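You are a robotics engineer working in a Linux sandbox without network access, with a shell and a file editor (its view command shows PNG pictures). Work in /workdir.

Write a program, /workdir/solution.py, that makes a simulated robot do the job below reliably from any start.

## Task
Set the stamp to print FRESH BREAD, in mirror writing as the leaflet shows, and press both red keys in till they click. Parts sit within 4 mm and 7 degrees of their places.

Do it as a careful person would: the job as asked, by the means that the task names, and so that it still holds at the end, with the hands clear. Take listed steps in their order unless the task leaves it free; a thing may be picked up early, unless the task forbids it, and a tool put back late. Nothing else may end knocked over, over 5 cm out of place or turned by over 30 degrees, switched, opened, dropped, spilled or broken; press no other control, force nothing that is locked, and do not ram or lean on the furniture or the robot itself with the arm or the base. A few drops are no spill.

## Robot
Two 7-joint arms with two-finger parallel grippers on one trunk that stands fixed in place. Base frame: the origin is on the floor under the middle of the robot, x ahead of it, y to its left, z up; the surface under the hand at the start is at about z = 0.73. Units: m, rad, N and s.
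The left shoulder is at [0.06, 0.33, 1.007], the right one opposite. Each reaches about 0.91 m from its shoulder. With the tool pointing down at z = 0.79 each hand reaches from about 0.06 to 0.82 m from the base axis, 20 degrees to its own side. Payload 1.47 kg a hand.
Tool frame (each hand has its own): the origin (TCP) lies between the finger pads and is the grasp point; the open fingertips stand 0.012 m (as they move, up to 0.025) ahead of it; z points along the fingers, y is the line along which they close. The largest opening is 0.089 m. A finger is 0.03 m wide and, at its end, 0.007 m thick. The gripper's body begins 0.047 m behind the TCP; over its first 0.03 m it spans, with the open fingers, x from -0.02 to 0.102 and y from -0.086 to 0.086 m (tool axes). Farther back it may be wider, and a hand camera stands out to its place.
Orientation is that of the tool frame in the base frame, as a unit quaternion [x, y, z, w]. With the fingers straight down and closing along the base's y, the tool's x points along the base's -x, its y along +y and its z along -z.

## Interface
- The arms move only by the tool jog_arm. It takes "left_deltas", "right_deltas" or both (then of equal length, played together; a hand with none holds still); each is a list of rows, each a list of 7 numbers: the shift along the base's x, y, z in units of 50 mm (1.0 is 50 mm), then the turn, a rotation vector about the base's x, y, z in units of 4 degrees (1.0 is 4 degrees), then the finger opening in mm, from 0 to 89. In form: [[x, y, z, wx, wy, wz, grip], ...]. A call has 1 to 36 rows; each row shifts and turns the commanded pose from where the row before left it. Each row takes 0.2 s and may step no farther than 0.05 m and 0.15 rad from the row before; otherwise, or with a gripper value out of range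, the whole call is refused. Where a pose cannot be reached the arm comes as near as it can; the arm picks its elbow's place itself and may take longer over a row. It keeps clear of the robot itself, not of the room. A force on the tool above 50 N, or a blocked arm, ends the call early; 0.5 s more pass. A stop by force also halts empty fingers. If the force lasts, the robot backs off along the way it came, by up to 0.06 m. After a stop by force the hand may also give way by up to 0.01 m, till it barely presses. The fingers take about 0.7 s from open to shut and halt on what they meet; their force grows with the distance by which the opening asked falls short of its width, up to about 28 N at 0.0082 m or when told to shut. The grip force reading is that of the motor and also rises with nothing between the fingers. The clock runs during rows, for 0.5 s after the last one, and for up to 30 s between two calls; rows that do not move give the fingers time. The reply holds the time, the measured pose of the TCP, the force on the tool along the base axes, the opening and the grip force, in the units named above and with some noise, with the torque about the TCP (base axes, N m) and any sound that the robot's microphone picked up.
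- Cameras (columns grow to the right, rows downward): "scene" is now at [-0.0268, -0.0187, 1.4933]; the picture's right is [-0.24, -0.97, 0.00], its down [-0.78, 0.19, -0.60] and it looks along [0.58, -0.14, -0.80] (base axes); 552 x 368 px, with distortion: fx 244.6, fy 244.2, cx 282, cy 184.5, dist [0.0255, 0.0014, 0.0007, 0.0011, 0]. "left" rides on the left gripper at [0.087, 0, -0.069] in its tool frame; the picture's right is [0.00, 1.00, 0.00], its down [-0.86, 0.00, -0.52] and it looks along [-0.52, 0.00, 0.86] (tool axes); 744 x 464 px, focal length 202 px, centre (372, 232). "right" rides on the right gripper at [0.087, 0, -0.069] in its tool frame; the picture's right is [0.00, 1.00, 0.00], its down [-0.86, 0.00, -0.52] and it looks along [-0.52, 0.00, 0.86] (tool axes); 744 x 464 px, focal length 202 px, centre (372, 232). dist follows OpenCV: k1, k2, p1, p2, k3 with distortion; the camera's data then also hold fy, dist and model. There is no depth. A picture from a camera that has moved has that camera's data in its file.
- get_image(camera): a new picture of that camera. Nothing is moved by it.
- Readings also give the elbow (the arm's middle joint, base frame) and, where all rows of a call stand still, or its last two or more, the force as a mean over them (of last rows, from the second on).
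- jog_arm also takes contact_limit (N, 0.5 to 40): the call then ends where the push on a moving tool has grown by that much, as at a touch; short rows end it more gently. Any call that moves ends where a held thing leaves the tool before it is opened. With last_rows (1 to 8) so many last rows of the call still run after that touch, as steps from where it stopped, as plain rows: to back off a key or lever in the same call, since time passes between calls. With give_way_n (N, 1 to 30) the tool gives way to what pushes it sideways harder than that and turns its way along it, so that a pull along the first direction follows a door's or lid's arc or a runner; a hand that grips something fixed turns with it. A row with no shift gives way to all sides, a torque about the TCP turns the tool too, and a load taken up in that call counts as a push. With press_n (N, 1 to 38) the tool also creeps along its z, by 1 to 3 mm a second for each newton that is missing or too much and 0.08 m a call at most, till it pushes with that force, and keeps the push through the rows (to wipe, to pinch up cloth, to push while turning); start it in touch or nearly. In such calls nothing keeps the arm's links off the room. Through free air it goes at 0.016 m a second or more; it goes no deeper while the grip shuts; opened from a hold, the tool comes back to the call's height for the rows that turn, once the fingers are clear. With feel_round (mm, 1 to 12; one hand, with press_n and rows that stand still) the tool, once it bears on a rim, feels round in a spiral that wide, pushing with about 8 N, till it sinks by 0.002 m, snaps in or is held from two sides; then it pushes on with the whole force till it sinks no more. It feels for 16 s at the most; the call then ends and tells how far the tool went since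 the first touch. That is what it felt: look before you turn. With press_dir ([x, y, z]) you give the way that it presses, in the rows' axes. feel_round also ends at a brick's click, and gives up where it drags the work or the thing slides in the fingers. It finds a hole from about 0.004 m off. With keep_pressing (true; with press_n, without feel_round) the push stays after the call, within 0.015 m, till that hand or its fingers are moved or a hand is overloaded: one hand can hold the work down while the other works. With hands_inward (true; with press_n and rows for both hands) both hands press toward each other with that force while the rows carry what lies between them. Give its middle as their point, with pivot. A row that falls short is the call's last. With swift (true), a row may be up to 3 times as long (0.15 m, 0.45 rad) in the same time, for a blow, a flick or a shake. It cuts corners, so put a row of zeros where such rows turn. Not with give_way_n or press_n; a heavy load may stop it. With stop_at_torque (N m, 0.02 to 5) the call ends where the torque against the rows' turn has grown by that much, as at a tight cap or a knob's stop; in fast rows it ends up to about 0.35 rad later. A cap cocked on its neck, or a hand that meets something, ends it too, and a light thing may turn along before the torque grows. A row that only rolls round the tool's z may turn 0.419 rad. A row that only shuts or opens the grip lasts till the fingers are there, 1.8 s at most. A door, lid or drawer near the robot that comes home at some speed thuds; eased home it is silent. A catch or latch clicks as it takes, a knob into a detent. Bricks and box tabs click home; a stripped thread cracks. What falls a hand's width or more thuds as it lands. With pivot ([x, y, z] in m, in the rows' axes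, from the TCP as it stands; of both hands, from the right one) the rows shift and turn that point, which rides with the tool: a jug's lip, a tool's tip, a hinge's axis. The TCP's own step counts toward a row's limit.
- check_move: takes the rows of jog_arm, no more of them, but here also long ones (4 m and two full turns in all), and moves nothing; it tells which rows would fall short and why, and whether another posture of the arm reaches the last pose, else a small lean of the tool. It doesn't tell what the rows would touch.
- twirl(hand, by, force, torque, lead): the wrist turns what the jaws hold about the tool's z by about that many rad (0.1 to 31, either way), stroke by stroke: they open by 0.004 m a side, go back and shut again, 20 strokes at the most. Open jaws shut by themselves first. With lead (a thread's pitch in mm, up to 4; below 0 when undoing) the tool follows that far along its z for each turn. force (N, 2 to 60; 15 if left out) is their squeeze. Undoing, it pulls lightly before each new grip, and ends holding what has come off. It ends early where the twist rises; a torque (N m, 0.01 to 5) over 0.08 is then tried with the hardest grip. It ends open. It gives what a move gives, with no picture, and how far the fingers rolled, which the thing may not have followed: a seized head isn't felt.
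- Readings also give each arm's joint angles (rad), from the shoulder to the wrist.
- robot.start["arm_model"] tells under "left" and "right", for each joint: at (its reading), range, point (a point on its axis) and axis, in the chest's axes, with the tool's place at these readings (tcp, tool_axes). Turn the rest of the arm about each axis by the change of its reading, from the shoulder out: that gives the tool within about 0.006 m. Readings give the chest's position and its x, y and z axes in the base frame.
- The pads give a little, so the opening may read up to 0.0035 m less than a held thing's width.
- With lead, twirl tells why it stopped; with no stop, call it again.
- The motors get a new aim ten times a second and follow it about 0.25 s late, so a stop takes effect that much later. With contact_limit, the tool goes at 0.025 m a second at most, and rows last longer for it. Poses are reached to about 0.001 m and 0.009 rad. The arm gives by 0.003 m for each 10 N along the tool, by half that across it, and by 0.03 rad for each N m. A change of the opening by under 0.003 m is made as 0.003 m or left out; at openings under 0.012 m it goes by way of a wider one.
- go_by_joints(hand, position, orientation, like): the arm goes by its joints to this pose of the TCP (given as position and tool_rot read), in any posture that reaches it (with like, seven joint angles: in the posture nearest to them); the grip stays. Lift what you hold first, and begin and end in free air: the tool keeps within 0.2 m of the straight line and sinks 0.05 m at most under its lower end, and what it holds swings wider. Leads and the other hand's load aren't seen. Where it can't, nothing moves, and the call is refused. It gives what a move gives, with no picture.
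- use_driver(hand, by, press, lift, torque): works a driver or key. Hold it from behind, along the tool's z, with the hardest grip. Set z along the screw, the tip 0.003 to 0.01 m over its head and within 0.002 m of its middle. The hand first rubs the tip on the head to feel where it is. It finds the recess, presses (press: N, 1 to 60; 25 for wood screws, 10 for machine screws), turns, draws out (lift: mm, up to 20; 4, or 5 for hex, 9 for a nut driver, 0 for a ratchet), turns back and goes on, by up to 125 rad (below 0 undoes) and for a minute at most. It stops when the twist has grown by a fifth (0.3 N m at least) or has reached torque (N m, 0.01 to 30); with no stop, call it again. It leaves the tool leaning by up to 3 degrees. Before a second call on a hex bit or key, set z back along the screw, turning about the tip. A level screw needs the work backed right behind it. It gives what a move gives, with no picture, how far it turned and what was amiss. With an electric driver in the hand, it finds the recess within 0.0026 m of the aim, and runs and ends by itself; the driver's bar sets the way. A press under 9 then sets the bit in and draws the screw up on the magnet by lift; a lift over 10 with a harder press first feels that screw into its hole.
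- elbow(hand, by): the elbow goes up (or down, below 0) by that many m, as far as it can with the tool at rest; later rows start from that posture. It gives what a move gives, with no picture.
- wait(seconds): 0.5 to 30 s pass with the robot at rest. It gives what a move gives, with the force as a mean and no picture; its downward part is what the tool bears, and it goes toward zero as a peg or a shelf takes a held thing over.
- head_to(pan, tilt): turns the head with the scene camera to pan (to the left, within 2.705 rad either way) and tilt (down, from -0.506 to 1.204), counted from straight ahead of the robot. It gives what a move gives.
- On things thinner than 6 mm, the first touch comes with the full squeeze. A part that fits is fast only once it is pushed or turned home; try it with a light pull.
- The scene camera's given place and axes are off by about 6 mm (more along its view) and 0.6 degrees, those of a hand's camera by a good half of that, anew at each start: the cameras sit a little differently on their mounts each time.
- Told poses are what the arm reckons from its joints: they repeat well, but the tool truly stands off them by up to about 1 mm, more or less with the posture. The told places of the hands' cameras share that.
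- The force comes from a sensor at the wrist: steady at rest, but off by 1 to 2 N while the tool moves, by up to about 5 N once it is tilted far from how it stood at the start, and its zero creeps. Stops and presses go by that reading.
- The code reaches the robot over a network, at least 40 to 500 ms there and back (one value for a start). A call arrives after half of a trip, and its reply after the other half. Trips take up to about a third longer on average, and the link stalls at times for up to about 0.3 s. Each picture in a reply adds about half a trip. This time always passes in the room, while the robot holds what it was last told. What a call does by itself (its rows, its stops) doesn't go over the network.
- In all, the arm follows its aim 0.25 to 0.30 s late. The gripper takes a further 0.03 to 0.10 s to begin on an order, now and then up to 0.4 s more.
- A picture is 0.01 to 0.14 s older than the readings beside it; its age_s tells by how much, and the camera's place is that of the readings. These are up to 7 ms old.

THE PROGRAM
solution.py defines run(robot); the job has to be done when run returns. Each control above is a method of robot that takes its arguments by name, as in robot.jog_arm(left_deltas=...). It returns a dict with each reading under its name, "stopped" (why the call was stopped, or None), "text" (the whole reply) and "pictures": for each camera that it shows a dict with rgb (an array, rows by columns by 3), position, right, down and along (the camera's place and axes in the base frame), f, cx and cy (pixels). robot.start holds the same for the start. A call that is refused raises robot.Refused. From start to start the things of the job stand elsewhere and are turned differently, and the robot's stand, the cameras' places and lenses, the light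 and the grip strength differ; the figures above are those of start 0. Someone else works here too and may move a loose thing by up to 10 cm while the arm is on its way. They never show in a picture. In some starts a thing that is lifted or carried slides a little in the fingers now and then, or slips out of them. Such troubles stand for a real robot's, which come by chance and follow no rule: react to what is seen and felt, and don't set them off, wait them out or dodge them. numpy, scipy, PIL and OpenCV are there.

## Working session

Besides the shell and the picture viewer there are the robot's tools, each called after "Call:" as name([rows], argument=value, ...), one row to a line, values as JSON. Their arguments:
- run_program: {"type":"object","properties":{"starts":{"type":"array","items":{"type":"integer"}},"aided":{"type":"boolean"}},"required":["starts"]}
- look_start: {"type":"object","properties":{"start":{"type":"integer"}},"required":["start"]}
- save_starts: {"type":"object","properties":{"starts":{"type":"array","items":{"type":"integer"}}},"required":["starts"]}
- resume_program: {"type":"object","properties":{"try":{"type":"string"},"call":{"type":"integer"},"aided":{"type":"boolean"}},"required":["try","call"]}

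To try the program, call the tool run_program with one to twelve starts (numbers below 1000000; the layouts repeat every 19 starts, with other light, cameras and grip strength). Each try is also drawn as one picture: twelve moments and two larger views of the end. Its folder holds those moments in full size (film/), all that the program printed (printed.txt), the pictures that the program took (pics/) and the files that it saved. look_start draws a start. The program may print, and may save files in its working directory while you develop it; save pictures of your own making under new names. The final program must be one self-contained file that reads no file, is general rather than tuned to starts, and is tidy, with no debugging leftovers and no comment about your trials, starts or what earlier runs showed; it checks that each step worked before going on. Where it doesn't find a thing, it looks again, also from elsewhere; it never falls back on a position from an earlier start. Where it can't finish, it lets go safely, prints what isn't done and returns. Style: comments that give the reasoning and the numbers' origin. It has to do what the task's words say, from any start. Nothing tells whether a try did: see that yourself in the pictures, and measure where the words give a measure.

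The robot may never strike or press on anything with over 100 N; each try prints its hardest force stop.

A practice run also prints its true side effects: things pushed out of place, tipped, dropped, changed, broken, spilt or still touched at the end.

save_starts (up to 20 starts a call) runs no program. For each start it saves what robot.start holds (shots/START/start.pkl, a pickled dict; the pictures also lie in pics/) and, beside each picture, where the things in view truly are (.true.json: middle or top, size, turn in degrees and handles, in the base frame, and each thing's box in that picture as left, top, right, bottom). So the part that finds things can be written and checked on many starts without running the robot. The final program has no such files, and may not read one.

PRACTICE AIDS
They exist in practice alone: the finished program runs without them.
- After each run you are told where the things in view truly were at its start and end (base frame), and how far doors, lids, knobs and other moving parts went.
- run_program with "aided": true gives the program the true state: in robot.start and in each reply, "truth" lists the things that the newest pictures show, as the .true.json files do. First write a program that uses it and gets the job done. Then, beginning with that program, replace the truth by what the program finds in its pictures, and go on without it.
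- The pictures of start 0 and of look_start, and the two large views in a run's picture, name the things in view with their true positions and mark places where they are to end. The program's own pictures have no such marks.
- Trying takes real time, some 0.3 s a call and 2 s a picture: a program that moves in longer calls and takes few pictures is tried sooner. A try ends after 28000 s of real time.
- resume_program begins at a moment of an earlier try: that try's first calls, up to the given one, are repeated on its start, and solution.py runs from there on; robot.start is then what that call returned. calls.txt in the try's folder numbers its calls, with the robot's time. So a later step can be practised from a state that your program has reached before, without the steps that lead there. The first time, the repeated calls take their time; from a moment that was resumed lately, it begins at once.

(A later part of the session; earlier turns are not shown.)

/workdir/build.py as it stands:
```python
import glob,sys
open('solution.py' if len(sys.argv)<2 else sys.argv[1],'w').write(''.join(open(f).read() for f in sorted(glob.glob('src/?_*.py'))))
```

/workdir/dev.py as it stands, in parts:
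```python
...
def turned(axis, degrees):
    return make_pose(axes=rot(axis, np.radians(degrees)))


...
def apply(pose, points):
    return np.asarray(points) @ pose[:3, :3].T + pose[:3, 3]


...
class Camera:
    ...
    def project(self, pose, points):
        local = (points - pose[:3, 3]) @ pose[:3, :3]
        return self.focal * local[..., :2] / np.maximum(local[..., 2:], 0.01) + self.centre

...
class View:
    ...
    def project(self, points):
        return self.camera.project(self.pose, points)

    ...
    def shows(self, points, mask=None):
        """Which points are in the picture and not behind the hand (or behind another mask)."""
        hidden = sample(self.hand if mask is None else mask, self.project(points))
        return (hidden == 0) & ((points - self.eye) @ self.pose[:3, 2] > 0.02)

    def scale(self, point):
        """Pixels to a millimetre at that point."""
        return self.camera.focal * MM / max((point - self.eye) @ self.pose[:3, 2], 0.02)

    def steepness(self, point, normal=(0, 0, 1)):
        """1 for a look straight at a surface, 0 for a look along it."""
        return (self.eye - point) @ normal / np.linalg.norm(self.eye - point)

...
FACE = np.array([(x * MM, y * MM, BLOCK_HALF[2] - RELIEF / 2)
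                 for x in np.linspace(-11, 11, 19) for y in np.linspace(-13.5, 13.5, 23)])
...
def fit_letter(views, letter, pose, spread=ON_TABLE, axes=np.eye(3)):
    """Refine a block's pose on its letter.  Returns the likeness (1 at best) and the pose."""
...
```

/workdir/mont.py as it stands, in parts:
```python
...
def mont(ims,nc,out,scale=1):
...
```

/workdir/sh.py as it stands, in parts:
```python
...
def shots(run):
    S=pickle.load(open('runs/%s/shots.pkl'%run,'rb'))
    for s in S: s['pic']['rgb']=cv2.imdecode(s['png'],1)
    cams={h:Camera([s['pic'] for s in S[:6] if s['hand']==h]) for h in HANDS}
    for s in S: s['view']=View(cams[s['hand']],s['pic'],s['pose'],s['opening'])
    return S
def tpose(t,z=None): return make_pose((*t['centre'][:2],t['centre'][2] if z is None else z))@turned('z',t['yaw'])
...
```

```bash
cd /workdir && cat > t10.py <<'EOF'
from sh import *
ims=[];rows=[]
for run in sorted(glob.glob('runs/01[234]_*')):
    run=run[5:]
    for s in shots(run):
        v=s['view']
        for t in s['truth']:
            if 'letter h' not in t['name'] or t['tilt']>3: continue
            p=tpose(t); top=apply(p,(0,0,.0135))
            if not v.shows(apply(p,FACE)).all() or v.scale(top)<.75 or v.steepness(top)<.6: continue
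            a,pa=fit_letter([v],'H',p); b,pb=fit_letter([v],'H',p@turned('z',180))
            if a<.8: continue
            rows.append((v.scale(top),v.steepness(top),a-b))
            if v.scale(top)>1.0 and v.steepness(top)>.75 and t['centre'][2]>.76 or v.scale(top)>1.05 and v.steepness(top)>.8:
                g=np.array([[(x,y,.0135) for x in np.linspace(-.015,.015,120)] for y in np.linspace(.018,-.018,144)])
                px=v.project(apply(pa,g)).astype(np.float32); ims.append(cv2.remap(v.rgb,px[...,0],px[...,1],cv2.INTER_CUBIC))
R=np.array(rows); print(len(R))
for lo,hi in ((.75,.9),(.9,1.05),(1.05,1.25),(1.25,3)):
    for sl,sh in ((.6,.8),(.8,.92),(.92,1.01)):
        m=(R[:,0]>=lo)&(R[:,0]<hi)&(R[:,1]>=sl)&(R[:,1]<sh)
        if m.any(): print(lo,sl,m.sum(),'right %.2f mean %.4f sd %.4f'%((R[m,2]>0).mean(),R[m,2].mean(),R[m,2].std()))
avg=np.mean([i/i.mean()*120 for i in ims],0); print(len(ims))
big=lambda i:cv2.resize(gam(i.clip(0,255)),None,fx=3,fy=3,interpolation=cv2.INTER_CUBIC)
mont([big(avg),big(avg[::-1,::-1]),big(128+3*(avg-avg[::-1,::-1]))],3,'v/a.png')
EOF
python3 t10.py
```

```text
196
0.75 0.6 14 right 0.36 mean -0.0002 sd 0.0016
0.75 0.8 2 right 0.00 mean -0.0017 sd 0.0004
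0.75 0.92 7 right 0.86 mean 0.0008 sd 0.0010
0.9 0.6 11 right 0.64 mean 0.0012 sd 0.0025
0.9 0.8 7 right 0.29 mean -0.0002 sd 0.0016
0.9 0.92 7 right 0.71 mean 0.0002 sd 0.0019
1.05 0.6 18 right 0.72 mean 0.0013 sd 0.0022
1.05 0.8 41 right 0.59 mean 0.0004 sd 0.0015
1.05 0.92 2 right 0.50 mean 0.0000 sd 0.0009
1.25 0.6 19 right 0.79 mean 0.0013 sd 0.0020
1.25 0.8 15 right 0.87 mean 0.0016 sd 0.0013
1.25 0.92 53 right 0.83 mean 0.0012 sd 0.0015
114
```

View /workdir/v/a.png

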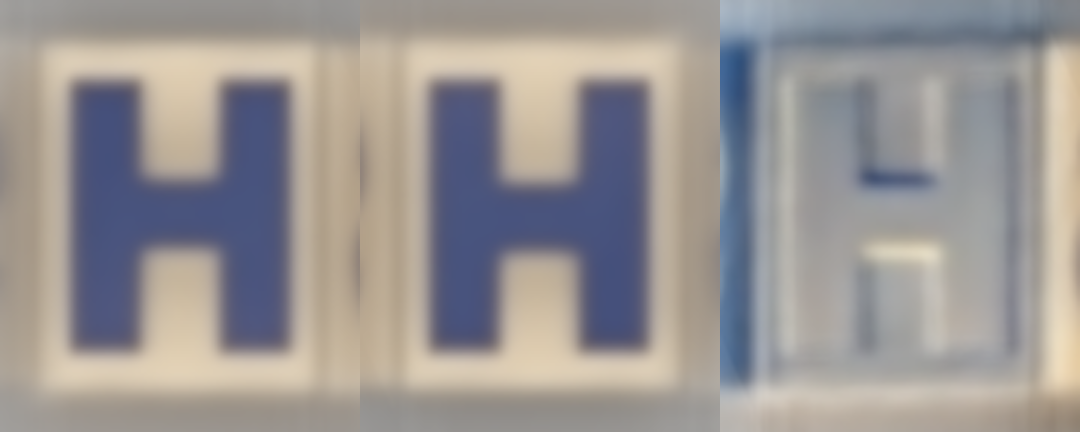

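```bash
cd /workdir && wc -l src/*.py && cat src/a_base.py src/b_vision.py
```

```text
  205 src/a_base.py
  400 src/b_vision.py
  117 src/c_arm.py
  166 src/d_room.py
  226 src/e_plan.py
  309 src/f_job.py
 1423 total
"""Set the word stamp to print FRESH BREAD and lock both rows with the red keys.

The hand cameras find the stamp, the letter blocks and the keys.  Each part is then carried to its
slot in the leaflet's order.  A part that no hand can take straight to its slot (too far, boxed in,
or lying on its side like the keys) is first set down, or stood up, on a free spot of the table.

Lengths are in metres, angles in degrees (joint angles in radians); a pose is a 4 x 4 matrix.
"""
import itertools

import cv2
import numpy as np
from scipy import ndimage
from scipy.spatial.transform import Rotation

MM = 1e-3
HANDS = ('left', 'right')
TABLE = 0.730                   # height of the table top, as the task gives it

# ---------------------------------------------------------------------------------------------
# The kit, measured in close pictures
# ---------------------------------------------------------------------------------------------
# The stamp's frame lies on the table under its middle, with x toward the red wall.
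STAMP_HALF = np.array([83, 56, 19]) * MM
FLOOR, RAIL = 26 * MM, 38 * MM  # heights of the channels' floor and of the rails and walls
ROW_END = 68.9 * MM             # the channels run from -ROW_END to the red wall at +ROW_END
ROW_HALF_WIDTH = 15.5 * MM
RED_WALL_BACK = 78.7 * MM
FRAME_HALF_WIDTH = 52 * MM
# The leaflet's view from above has the red wall on the right and FRESH in the upper row.  Each
# word starts at the key and runs leftward, and the letters stand upright toward +y.
ROWS = (('FRESH', 26 * MM), ('BREAD', -26 * MM))
SPARE_LETTERS = 'NP'

# A part's frame lies in its middle, with the axes that it has once it sits in the stamp.
BLOCK_HALF = np.array([12, 15, 13.5]) * MM
KEY_HALF = np.array([8, 14.5, 12]) * MM
KEY_PROFILE = ((8, 12), (8, -4), (3.5, -12))        # half thickness and height, mm: a tapered nose
RELIEF = 1.5 * MM                                   # the letters stand this far out of the block
# Outlines of the mirrored letters from above, as x,y in tenths of a millimetre; holes follow '/'.
LETTERS = {
    'A': '-27,110 27,110 87,-110 40,-110 28,-80 -28,-80 -40,-110 -87,-110 / 0,33 16,-32 -16,-32',
    'B': '90,110 -45,110 -70,101 -83,82 -85,52 -76,25 -58,6 -82,-14 -90,-50 -85,-84 -68,-103 '
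         '-44,-110 90,-110 / 28,67 -16,67 -26,46 -16,23 28,23 / '
         '28,-21 -18,-21 -29,-43 -18,-64 28,-64',
    'D': '92,110 0,110 -40,104 -70,83 -88,45 -92,0 -88,-45 -70,-83 -40,-104 0,-110 92,-110 / '
         '26,62 0,62 -20,48 -27,0 -20,-48 0,-62 26,-62',
    'E': '90,110 -88,110 -88,64 20,64 20,24 -73,24 -73,-21 20,-21 20,-64 -90,-64 -90,-110 90,-110',
    'F': '91,110 -91,110 -91,63 18,63 18,16 -75,16 -75,-29 20,-29 20,-110 91,-110',
    'H': '92,110 35,110 35,29 -35,29 -35,110 -92,110 -92,-110 -35,-110 -35,-25 35,-25 35,-110 '
         '92,-110',
    'N': '92,110 40,110 -40,15 -40,110 -92,110 -92,-110 -40,-110 40,-15 40,-110 92,-110',
    'P': '94,110 -35,110 -66,100 -86,76 -94,40 -86,0 -68,-26 -42,-37 26,-38 26,-110 94,-110 / '
         '21,60 -3,60 -19,36 -3,10 21,10',
    'R': '88,110 -35,110 -65,101 -82,80 -87,45 -78,6 -55,-22 -88,-110 -30,-110 8,-35 30,-35 '
         '30,-110 88,-110 / 26,62 -10,62 -24,41 -10,19 26,19',
    'S': '0,112 -45,104 -72,85 -84,48 -36,43 -20,62 5,65 20,54 12,40 -55,18 -82,-10 -90,-45 '
         '-78,-84 -50,-105 0,-112 50,-104 78,-82 91,-40 38,-36 18,-61 -12,-63 -26,-50 -14,-33 '
         '50,-14 78,10 88,52 78,84 50,104',
}


# ---------------------------------------------------------------------------------------------
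# Geometry
# ---------------------------------------------------------------------------------------------
def rot(axis, angle):
    """Rotation matrices about 'x', 'y' or 'z' for angles in radians."""
    angle = np.asarray(angle, float)
    i, j = {'x': (1, 2), 'y': (2, 0), 'z': (0, 1)}[axis]
    matrix = np.zeros(angle.shape + (3, 3))
    matrix[..., 3 - i - j, 3 - i - j] = 1
    matrix[..., i, i] = matrix[..., j, j] = np.cos(angle)
    matrix[..., j, i] = np.sin(angle)
    matrix[..., i, j] = -np.sin(angle)
    return matrix


def make_pose(position=(0, 0, 0), axes=np.eye(3)):
    pose = np.eye(4)
    pose[:3, :3], pose[:3, 3] = axes, position
    return pose


def turned(axis, degrees):
    return make_pose(axes=rot(axis, np.radians(degrees)))


def raised(pose, height):
    return make_pose((0, 0, height)) @ pose


def inverse(pose):
    return make_pose(-pose[:3, 3] @ pose[:3, :3], pose[:3, :3].T)


def apply(pose, points):
    return np.asarray(points) @ pose[:3, :3].T + pose[:3, 3]


def nudged(pose, step, axes=np.eye(3)):
    """The pose shifted by step[:3] mm along the axes and turned in place by step[3:6] degrees."""
    turn = cv2.Rodrigues(axes @ np.radians(step[3:6]))[0]
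    return make_pose(pose[:3, 3] + axes @ step[:3] * MM, turn @ pose[:3, :3])


def distance(a, b):
    return np.linalg.norm(a[:3, 3] - b[:3, 3])


def angle_between(a, b):
    return np.degrees(np.arccos(np.clip((np.sum(a[:3, :3] * b[:3, :3]) - 1) / 2, -1, 1)))


def corners(low, high):
    return np.array(list(itertools.product(*zip(low, high))))


def skin(low, high, spacing):
    """Points all over the surface of a box."""
    ticks = [np.linspace(a, b, int(np.ceil((b - a) / spacing)) + 1) for a, b in zip(low, high)]
    points = np.array(list(itertools.product(*ticks)))
    return points[(np.isclose(points, low) | np.isclose(points, high)).any(1)]


def box_distance(points, pose, half):
    """How far points are outside a box; zero inside."""
    outside = np.maximum(np.abs((points - pose[:3, 3]) @ pose[:3, :3]) - half, 0)
    return np.linalg.norm(outside, axis=-1)


def best_step(misfit, spread, rounds=6):
    """The step with the least misfit(step), by Gauss-Newton with little weight on outliers.

    The misfits come in units of their noise; spread is the likely size of each number of the
    step, and 0 holds that number still.
    """
    spread = np.asarray(spread, float)
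    free, step = np.flatnonzero(spread), np.zeros(len(spread))
    prior = spread[free] ** -2
    for _ in range(rounds):
        miss = misfit(step)
        slope = np.stack([(misfit(step + 0.1 * unit) - miss) / 0.1
                          for unit in np.eye(len(step))[free]])
        weighted = slope / np.sqrt(1 + miss ** 2)
        step[free] -= np.linalg.solve(weighted @ slope.T + np.diag(prior),
                                      weighted @ miss + prior * step[free])
    return step


# The 24 ways to relabel the axes of a box.
BOX_TURNS = [make_pose(axes=np.round(axes)) for axes in Rotation.create_group('O').as_matrix()]


class Part:
    """A letter block (kind is its letter) or a key (kind is 'key')."""

    def __init__(self, kind, pose=None):
        self.kind, self.pose = kind, pose
        self.slot = None                # its pose in the stamp's frame, once it sits there
        self.locked = False             # a key that has clicked
        self.doubtful = False           # the pictures so far leave open which way it lies
        if kind == 'key':
            self.half = KEY_HALF
            self.corners = np.array([(sx * x * MM, sy * KEY_HALF[1], z * MM) for x, z in KEY_PROFILE
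                                     for sx in (1, -1) for sy in (1, -1)])
        else:
            self.half = BLOCK_HALF
            self.corners = corners(-self.half, self.half)

    def resting(self, spot, turn, yaw):
        """Its pose on the table at that spot, with the z of a BOX_TURNS frame up."""
        height = np.abs(turn[:3, 2]) @ self.half
        return make_pose((*spot[:2], TABLE + height)) @ turned('z', yaw) @ turn.T

    def width(self, grasp):
        """Its width between the fingers for that pose of the tool in its frame."""
        return 2 * self.half[np.abs(grasp[:3, 1]).argmax()]


# ---------------------------------------------------------------------------------------------
# The hand's shape
# ---------------------------------------------------------------------------------------------
FINGER_HALF_WIDTH = 15 * MM


def fingertip(opening):
    """How far the fingertips stand ahead of the TCP; found by touching the table."""
    return np.interp(opening / MM, (0, 24, 30, 36, 45, 60, 89),
                     (25.1, 25.5, 25.5, 24.8, 24.0, 21.5, 12.6)) * MM


def finger_boxes(opening):
    """Pads, shanks, knuckles and linkage as boxes (low, high) in the tool frame."""
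    gap, tip = opening / 2 / MM, fingertip(opening) / MM
    boxes = [((-25, -55 - 0.7 * gap, -77), (25, 55 + 0.7 * gap, -47))]
    for inner, outer, back, front in ((gap, gap + 7, tip - 18, tip),
                                      (gap, gap + 13, tip - 42, tip - 18),
                                      (gap - 8, gap + 33, -47, tip - 38)):
        boxes += [((-15, inner, back), (15, outer, front)),
                  ((-15, -outer, back), (15, -inner, front))]
    return np.array(boxes) * MM


# The gripper's housing with the wrist, and the camera on its bracket; a little oversize.
BODY_BOXES = np.array([((-42, -58, -260), (42, 58, -65)), ((25, -45, -125), (105, 45, -55))]) * MM


# ---------------------------------------------------------------------------------------------
# Pictures
# ---------------------------------------------------------------------------------------------
# A hand camera in the tool frame as the task gives it; the columns are right, down and along.
NOMINAL_MOUNT = make_pose((0.087, 0, -0.069), rot('y', np.radians(-31.14)) @ rot('z', np.pi / 2))
# Straight stretches of one open finger's outline (tool frame, mm), bright side on the left as
# the camera sees them.  The last three are the white housing's rim in front of the linkage.
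FINGER_OUTLINE = np.array([
    (9.5, -44.0, 9.3, -9.6, -44.0, 9.2), (-13.1, -44.0, 7.8, -13.2, -44.0, -22.8),
    (15.6, -49.8, 9.6, 15.3, -45.7, 9.6), (16.8, -50.8, -4.0, 16.6, -50.8, 7.6),
    (9.1, -57.5, -24.2, 9.1, -57.4, -4.5), (9.0, -72.6, -44.3, 9.4, -63.5, -35.5),
    (7.2, -76.0, -53.5, 7.6, -76.4, -49.8), (25.2, -28.9, -47.8, 24.8, -33.2, -47.9),
    (24.9, -35.0, -48.2, 24.8, -38.4, -48.9), (24.8, -40.8, -49.6, 24.7, -43.2, -50.7),
]).reshape(-1, 2, 3) * MM


def sample(image, pixels):
    return ndimage.map_coordinates(image, (pixels[..., 1], pixels[..., 0]), order=1, mode='nearest')


def blurred(image, sigma):
    return cv2.GaussianBlur(image, (0, 0), sigma)


class Camera:
    """A hand camera: its lens, where it truly sits on the hand, and its colour cast."""

    def __init__(self, pictures):
        """Calibrate from pictures of the table taken with the fingers wide open."""
        self.focal = pictures[0]['f']
        self.centre = np.array([pictures[0]['cx'], pictures[0]['cy']]) - 0.5
        stack = np.array([picture['rgb'] for picture in pictures], np.float32)
        # The grey table fills most of each picture, so the median gives the cast.
        table = np.median(stack[:, 100:350:3, ::3] / (stack[:, 100:350:3, ::3, 1:2] + 1), (0, 1, 2))
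        self.balance = (table[1] / table).astype(np.float32)
        # The fingers are darker than all else: the brightest of the pictures leaves just them.
        self.mount, self.trusted = self.fit_mount(blurred(stack.mean(3).max(0), 0.7))

    def project(self, pose, points):
        local = (points - pose[:3, 3]) @ pose[:3, :3]
        return self.focal * local[..., :2] / np.maximum(local[..., 2:], 0.01) + self.centre

    def fit_mount(self, grey):
        """The mount is off by up to a centimetre, which the fingers' known outline reveals."""
        points, ahead = along(np.concatenate([FINGER_OUTLINE, FINGER_OUTLINE[:, ::-1] * (1, -1, 1)]))

        def contrast(mount):
            pixels = self.project(mount, points)
            normals = left_normals(self.project(mount, ahead) - pixels)
            return np.sum(sample(grey, pixels + 3 * normals) - sample(grey, pixels - 3 * normals))

        shifts = itertools.product(range(-8, 9, 2), range(-8, 9, 2), range(-16, 17, 2))
        mount = max((NOMINAL_MOUNT @ make_pose(np.array(shift) * MM) for shift in shifts),
                    key=contrast)
        for reach in (6, 3, 2):
            pixels = self.project(mount, points)
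            normals = left_normals(self.project(mount, ahead) - pixels)
            edges, found = find_edges(grey, pixels, normals, reach)

            def misfit(step):
                # The seventh number is how much sharpening or blur has moved all edges outward.
                off = np.sum((self.project(nudged(mount, step), points) - edges) * normals, 1)
                return (off[found] + step[6]) / 0.3

            step = best_step(misfit, (4, 4, 4, 0.3, 0.3, 0.3, 0.3))
            mount = nudged(mount, step)
        return mount, np.sum(np.abs(misfit(step)) < 1.5) > 0.6 * len(points)


def along(segments, count=8):
    """Points along line segments, and for each another one slightly ahead."""
    start, run = segments[:, :1], segments[:, 1:] - segments[:, :1]
    share = np.linspace(0, 1, count)[:, None]
    return (start + run * share).reshape(-1, 3), (start + run * (share + 0.01)).reshape(-1, 3)


def left_normals(tangents):
    normals = np.stack([tangents[:, 1], -tangents[:, 0]], 1)
    return normals / (np.linalg.norm(normals, axis=1, keepdims=True) + 1e-12)


def find_edges(image, pixels, normals, reach):
    """Where the image rises fastest within reach along each normal, and whether that is an edge."""
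    offsets = np.arange(-reach, reach + 0.01, 0.125)
    line = pixels[:, None] + offsets[:, None] * normals[:, None]
    rise = sample(image, line + normals[:, None]) - sample(image, line - normals[:, None])
    rise = ndimage.gaussian_filter1d(rise, 4, axis=1, mode='nearest')
    best = offsets[rise.argmax(1)]
    return pixels + best[:, None] * normals, (rise.max(1) > 5) & (np.abs(best) < reach)


class View:
    """One picture, with the camera's pose and the colour features that tell the things apart."""

    def __init__(self, camera, picture, tool, opening):
        self.camera, self.tool, self.pose = camera, tool, tool @ camera.mount
        self.eye = self.pose[:3, 3]
        self.rgb = blurred(picture['rgb'].astype(np.float32) * camera.balance, 0.7)
        red, green, blue = cv2.split(self.rgb)
        total = red + green + blue + 15
        self.light = red - 0.6 * blue       # blue letters against their blocks, even in shade
        self.warmth = red - blue            # wood and red against the grey rails and table
        self.blueness = (blue - np.maximum(red, green)) / total
        self.redness = np.minimum(red - 2 * green + blue, red - blue) / total
        # The blocks' wood is yellower than the stamp's brown.
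        self.woodiness = np.minimum((red - blue) / total - 0.05, (2 * green - red - blue) / total + 0.025)
        self.hand = self.covered([apply(tool, corners(*box)) for box in finger_boxes(opening)])

    def project(self, points):
        return self.camera.project(self.pose, points)

    def on_level(self, pixel, height):
        """The point at that height which a pixel shows; None above the horizon."""
        ray = self.pose[:3, :3] @ (*(pixel - self.camera.centre) / self.camera.focal, 1)
        return self.eye + ray * (height - self.eye[2]) / ray[2] if ray[2] < -0.1 else None

    def covered(self, bodies):
        """Mask of the picture's rim and of convex bodies given by their corners, with a margin."""
        mask = np.ones(self.light.shape, np.uint8)
        mask[1:-1, 1:-1] = 0
        for body in bodies:
            if np.min((body - self.eye) @ self.pose[:3, 2]) > 0:
                hull = cv2.convexHull(np.round(self.project(body)).astype(np.int32))
                cv2.fillConvexPoly(mask, hull, 1)
        return cv2.dilate(mask, np.ones((5, 5)))

    def shows(self, points, mask=None):
        """Which points are in the picture and not behind the hand (or behind another mask)."""
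        hidden = sample(self.hand if mask is None else mask, self.project(points))
        return (hidden == 0) & ((points - self.eye) @ self.pose[:3, 2] > 0.02)

    def scale(self, point):
        """Pixels to a millimetre at that point."""
        return self.camera.focal * MM / max((point - self.eye) @ self.pose[:3, 2], 0.02)

    def steepness(self, point, normal=(0, 0, 1)):
        """1 for a look straight at a surface, 0 for a look along it."""
        return (self.eye - point) @ normal / np.linalg.norm(self.eye - point)

    def blobs(self, mask, height, least, most):
        """Middles, at that height, of the mask's patches that measure least to most mm squared."""
        _, _, stats, middles = cv2.connectedComponentsWithStats(mask.astype(np.uint8))
        for area, middle in zip(stats[1:, cv2.CC_STAT_AREA], middles[1:]):
            point = self.on_level(middle, height)
            if point is not None and least < area / self.scale(point) ** 2 < most:
                yield point


ON_TABLE = (5, 5, 0, 0, 0, 10)      # spread for best_step of a thing that can only slide and turn


# ---------------------------------------------------------------------------------------------
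# Finding letters
# ---------------------------------------------------------------------------------------------
def draw_letter(outline):
    """The letter's ink on a canvas of 40 x 40 mm, four pixels to the millimetre, y downward."""
    rings = [np.array([pair.split(',') for pair in ring.split()], int) + 400
             for ring in outline.split('/')]
    ink = cv2.fillPoly(np.zeros((800, 800), np.float32), [np.int32(ring) for ring in rings], 1)
    return cv2.resize(ink[200:600, 200:600], (160, 160), interpolation=cv2.INTER_AREA)


INK = {letter: draw_letter(outline) for letter, outline in LETTERS.items()}
# Points on a block's face, at half the height of the relief.
FACE = np.array([(x * MM, y * MM, BLOCK_HALF[2] - RELIEF / 2)
                 for x in np.linspace(-11, 11, 19) for y in np.linspace(-13.5, 13.5, 23)])


def standardised(values):
    values = values - values.mean(-1, keepdims=True)
    return values / (values.std(-1, keepdims=True) + 1e-6)


def letter_look(letter, pose, view):
    """The brightness to expect at the FACE points: from aside, the relief widens the strokes."""
    sight = apply(inverse(pose), view.eye) - FACE.mean(0)
    shift = np.round(sight[1::-1] / max(sight[2], 0.01) * RELIEF / 2 * 4 / MM).clip(-12, 12)
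    ink = np.maximum(*(np.roll(INK[letter], sign * shift.astype(int), (0, 1)) for sign in (1, -1)))
    blur = max(0.6, 1.2 / view.scale(pose[:3, 3]))
    return standardised(-sample(blurred(ink, 4 * blur), FACE[:, :2] * 4 / MM + 79.5))


def fit_letter(views, letter, pose, spread=ON_TABLE, axes=np.eye(3)):
    """Refine a block's pose on its letter.  Returns the likeness (1 at best) and the pose."""
    face = apply(pose, FACE)
    steepness = {view: view.steepness(face.mean(0), pose[:3, 2])
                 for view in views if view.shows(face).mean() > 0.6}
    # A glancing view counts only where there is no clearly better one.
    enough = max(0.25, 0.7 * max(steepness.values(), default=0))
    looks = []
    for view in (view for view in steepness if steepness[view] > enough):
        shown = view.shows(face)
        looks.append((view, FACE[shown], standardised(letter_look(letter, pose, view)[shown])))
    if not looks:
        return 0, pose

    def misfits(step):
        return [standardised(sample(view.light, view.project(apply(nudged(pose, step, axes), at))))
                - look for view, at, look in looks]

    step = best_step(lambda step: np.concatenate(misfits(step)) / 0.5, spread, rounds=8)
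    return np.median([1 - np.mean(miss ** 2) / 2 for miss in misfits(step)]), nudged(pose, step, axes)


def ink_middle(letter):
    """The middle of a letter's ink in its block's frame."""
    row, column = ndimage.center_of_mass(INK[letter])
    return np.array([(column - 79.5) / 4 * MM, (row - 79.5) / 4 * MM, FACE[0, 2]])


def read_letter(views, view, middle):
    """Which upright letter has its ink centred at that point of a view: (likeness, Part)."""
    yaws = np.arange(0, 360, 10)
    spins = rot('z', np.radians(yaws))
    guesses = []
    for letter, ink in INK.items():
        centre = ink_middle(letter)
        seen = sample(view.light, view.project(middle + (FACE - centre) @ spins.transpose(0, 2, 1)))
        look = standardised(-sample(blurred(ink, 5), FACE[:, :2] * 4 / MM + 79.5))
        likeness = standardised(seen) @ look / len(look)
        for i in np.flatnonzero((likeness >= np.roll(likeness, 1)) & (likeness > np.roll(likeness, -1))):
            guesses.append((likeness[i], letter, make_pose(middle - spins[i] @ centre, spins[i])))
    fits = [(*fit_letter(views, letter, pose), letter)
            for rough, letter, pose in sorted(guesses, key=lambda guess: -guess[0])[:5] if rough > 0.4]
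    likeness, pose, letter = max(fits, key=lambda fit: fit[0], default=(0, np.eye(4), ''))
    # Other blue things may look like a letter, but they don't lie on wood.
    on_wood = np.mean(sample(view.woodiness, view.project(apply(pose, FACE))) > 0) > 0.15
    return likeness * on_wood, Part(letter, pose)


# ---------------------------------------------------------------------------------------------
# Finding the table and the stamp
# ---------------------------------------------------------------------------------------------
# The map covers all that the arms reach, in cells of 4 mm.
CELL = 4 * MM
MAP_ORIGIN = np.array([0.1, -0.9])
MAP = MAP_ORIGIN + CELL * np.moveaxis(np.mgrid[:270, :450], 0, -1)


def map_level(height):
    return np.dstack([MAP, np.full(MAP.shape[:2], height)])


def map_value(layer, points):
    cells = np.round((points[..., :2] - MAP_ORIGIN) / CELL).astype(int)
    return layer[cells[..., 0].clip(0, len(layer) - 1), cells[..., 1].clip(0, layer.shape[1] - 1)]


def bare_table(view):
    """The cells of the map in which this view shows bare table: wide, even and colourless."""
    grey = np.log(blurred(view.rgb.mean(2), 1.0) + 10)
    slope = np.hypot(*np.gradient(grey))
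    colour = blurred(view.rgb, 1.0)
    tinted = np.ptp(colour, axis=2) > 0.22 * (colour.mean(2) + 10)
    even = (slope < 0.018) & ~tinted & (view.hand == 0)
    # Opening shuts narrow leaks through a faint edge, such as the leaflet's foot.
    even = cv2.morphologyEx(even.astype(np.uint8), cv2.MORPH_OPEN, np.ones((5, 5)))
    _, labels, stats, _ = cv2.connectedComponentsWithStats(even, connectivity=4)
    areas = stats[:, cv2.CC_STAT_AREA] * (np.arange(len(stats)) > 0)
    table = cv2.dilate((areas > 0.2 * areas.max())[labels].astype(np.uint8), np.ones((5, 5)))
    cells = map_level(TABLE)
    return view.shows(cells) & (sample(table, view.project(cells)) > 0)


def find_stamp(views, possible):
    """The stamp's rough pose: where two brown channels between grey rails end at a red wall."""
    cells = map_level(TABLE + RAIL)
    warm, red, count = np.zeros((3,) + MAP.shape[:2], np.float32)
    for view in views:
        pixels, shown = view.project(cells), view.shows(cells)
        warm += shown * np.clip(sample(view.warmth, pixels) / 20, 0, 1)
        red += shown * np.clip(sample(view.redness, pixels) / 0.2, 0, 1)
        count += shown
    warm, red = warm / np.maximum(count, 1), red / np.maximum(count, 1)
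    ticks = np.moveaxis(np.mgrid[-25:26, -25:26], 0, -1) * CELL
    best = (0, None)
    for yaw in range(0, 360, 4):
        x, y = np.moveaxis(ticks @ rot('z', np.radians(yaw))[:2, :2], -1, 0)
        framed = np.abs(y) < FRAME_HALF_WIDTH
        body = framed & (np.abs(x) < ROW_END)
        rows = body & (np.abs(np.abs(y) - ROWS[0][1]) < ROW_HALF_WIDTH)
        wall = framed & (x > ROW_END) & (x < RED_WALL_BACK)
        # Both must hold, so a place is as good as the weaker of the two contrasts.
        fit = np.minimum(*(cv2.filter2D(layer, -1, np.float32(on / on.sum() - off / off.sum()))
                           for layer, on, off in ((warm, rows, body & ~rows), (red, wall, body))))
        fit *= possible
        if fit.max() > best[0]:
            spot = MAP.reshape(-1, 2)[fit.argmax()]
            best = (fit.max(), make_pose((*spot, TABLE)) @ turned('z', yaw))
    return best[1] if best[0] > 0.25 else None


def stamp_edges():
    """Edges of the grey rails' top faces, each with the grey on its left as seen from above."""
    edges = [((ROW_END, y - 0.003), (ROW_END, y + 0.003)) for y in (-0.047, 0, 0.047)]
    for _, y in ROWS:
        low, high = y - ROW_HALF_WIDTH, y + ROW_HALF_WIDTH
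        edges.append(((-ROW_END, low + 0.003), (-ROW_END, high - 0.003)))
        for x in (-0.064, -0.02, 0.024):
            edges += [((x + 0.04, low), (x, low)), ((x, high), (x + 0.04, high))]
    return np.array([((*a, RAIL), (*b, RAIL)) for a, b in edges])


def fit_stamp(views, pose, seated, others, reaches=(4, 2, 2)):
    """Refine the stamp's pose on its seated letters and on the edges that no part hides.

    Returns the pose, or None if the pictures don't bear it out.
    """
    points, ahead = along(stamp_edges())
    bodies = ([apply(pose @ part.slot, part.corners) for part in seated]
              + [apply(part.pose, part.corners) for part in others])
    masks = [view.hand | view.covered(bodies) for view in views]
    fits = [(part.slot, *fit_letter(views, part.kind, pose @ part.slot))
            for part in seated if part.kind != 'key']
    letters = [(slot, seen) for slot, likeness, seen in fits if likeness > 0.8]
    for reach in reaches:
        sights, expected = [], 0
        for view, mask in zip(views, masks):
            pixels = view.project(apply(pose, points))
            normals = left_normals(view.project(apply(pose, ahead)) - pixels)
            # Grey is far brighter in blue than the brown floor and the red wall are.
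            edges, found = find_edges(view.rgb[..., 2], pixels, normals, reach)
            shown = view.shows(apply(pose, points), mask)
            expected += shown.sum()
            sights.append((view, points[shown & found], edges[shown & found], normals[shown & found]))

        def misfit(step):
            # Edges are good to 0.4 pixels; a block has more play along its row than across it.
            moved = nudged(pose, step)
            return np.concatenate(
                [np.sum((view.project(apply(moved, marks)) - edges) * normals, 1) / 0.4
                 for view, marks, edges, normals in sights]
                + [(inverse(moved @ slot) @ seen)[:2, 3] / (0.8 * MM, 0.3 * MM) for slot, seen in letters])

        step = best_step(misfit, (1, 1, 0, 0, 0, 0.5), rounds=4)
        agreeing = np.sum(np.abs(misfit(step)) < 3)
        pose = nudged(pose, step)
    return pose if len(letters) > 1 or agreeing >= max(12, 0.5 * expected) else None


# ---------------------------------------------------------------------------------------------
# Finding keys
# ---------------------------------------------------------------------------------------------
BEARINGS = rot('z', np.radians(np.arange(0, 360, 15)))[:, :2, 0]


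def outline(view, feature, point):
    """How far the patch of feature > 0 at that point extends along each of the BEARINGS.

    Returns the extents and which of them the hand doesn't cut short, or None if there is no patch.
    """
    radius, zoom = int(40 * view.scale(point)) + 4, 3
    ticks = np.arange(-radius, radius, 1 / zoom)
    pixels = view.project(point) + np.dstack(np.meshgrid(ticks, ticks))
    labels, _ = ndimage.label(sample(feature, pixels) > 0)
    core = labels[np.linalg.norm(pixels - view.project(point), axis=2) < radius / 4]
    if np.mean(core > 0) < 0.25:
        return None
    patch = labels == np.bincount(core[core > 0]).argmax()
    rim = pixels[patch & ~ndimage.binary_erosion(patch)]
    extents = rim @ BEARINGS.T
    return extents.max(0), sample(view.hand, rim[extents.argmax(0)]) == 0


def fit_outline(outlines, part, spread=ON_TABLE, axes=np.eye(3)):
    """Refine a convex part's pose on (view, extents, usable) outlines: (misfit in pixels, pose)."""
    def misfit(step):
        # The seventh number is how much blur has swollen the patches.
        points = apply(nudged(part.pose, step, axes), part.corners)
        return np.concatenate([((view.project(points) @ BEARINGS.T).max(0) + step[6] - extents)[usable]
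                               for view, extents, usable in outlines]) / 0.5

    step = best_step(misfit, (*spread, 0.5))
    return np.mean(np.minimum(np.abs(misfit(step)) * 0.5, 3)), nudged(part.pose, step, axes)


def red_outlines(views, point):
    views = [view for view in views if view.shows(point[None])[0] and view.steepness(point) > 0.4]
    found = [(view, outline(view, view.redness - 0.14, point)) for view in views]
    return [(view, *seen) for view, seen in found if seen is not None and seen[1].mean() > 0.3]


def read_key(views, middle):
    """Try a key in every way that it can rest at that spot.  Returns (misfit in pixels, Part)."""
    key, outlines, fits = Part('key'), red_outlines(views, middle), []
    if not outlines:
        return np.inf, key
    # On its side, on its nose, on its head, on one end.
    for turn in (turned('y', 90), np.eye(4), turned('y', 180), turned('x', 90)):
        for yaw in range(0, 180 if abs(turn[2, 2]) > 0.5 else 360, 45):
            key.pose = key.resting(middle, turn, yaw)
            fits.append(fit_outline(outlines, key, (8, 8, 0, 0, 0, 30)))
    misfit, key.pose = min(fits, key=lambda fit: fit[0])
    rival = min(other for other, pose in fits if pose[:3, 2] @ key.pose[:3, 2] < 0.7)
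    # The tapered nose shows only in a look along the key's length.
    key.doubtful = rival < 1.3 * misfit or all(
        abs(view.steepness(middle, key.pose[:3, 1])) < 0.4 for view, _, _ in outlines)
    return misfit, key
```

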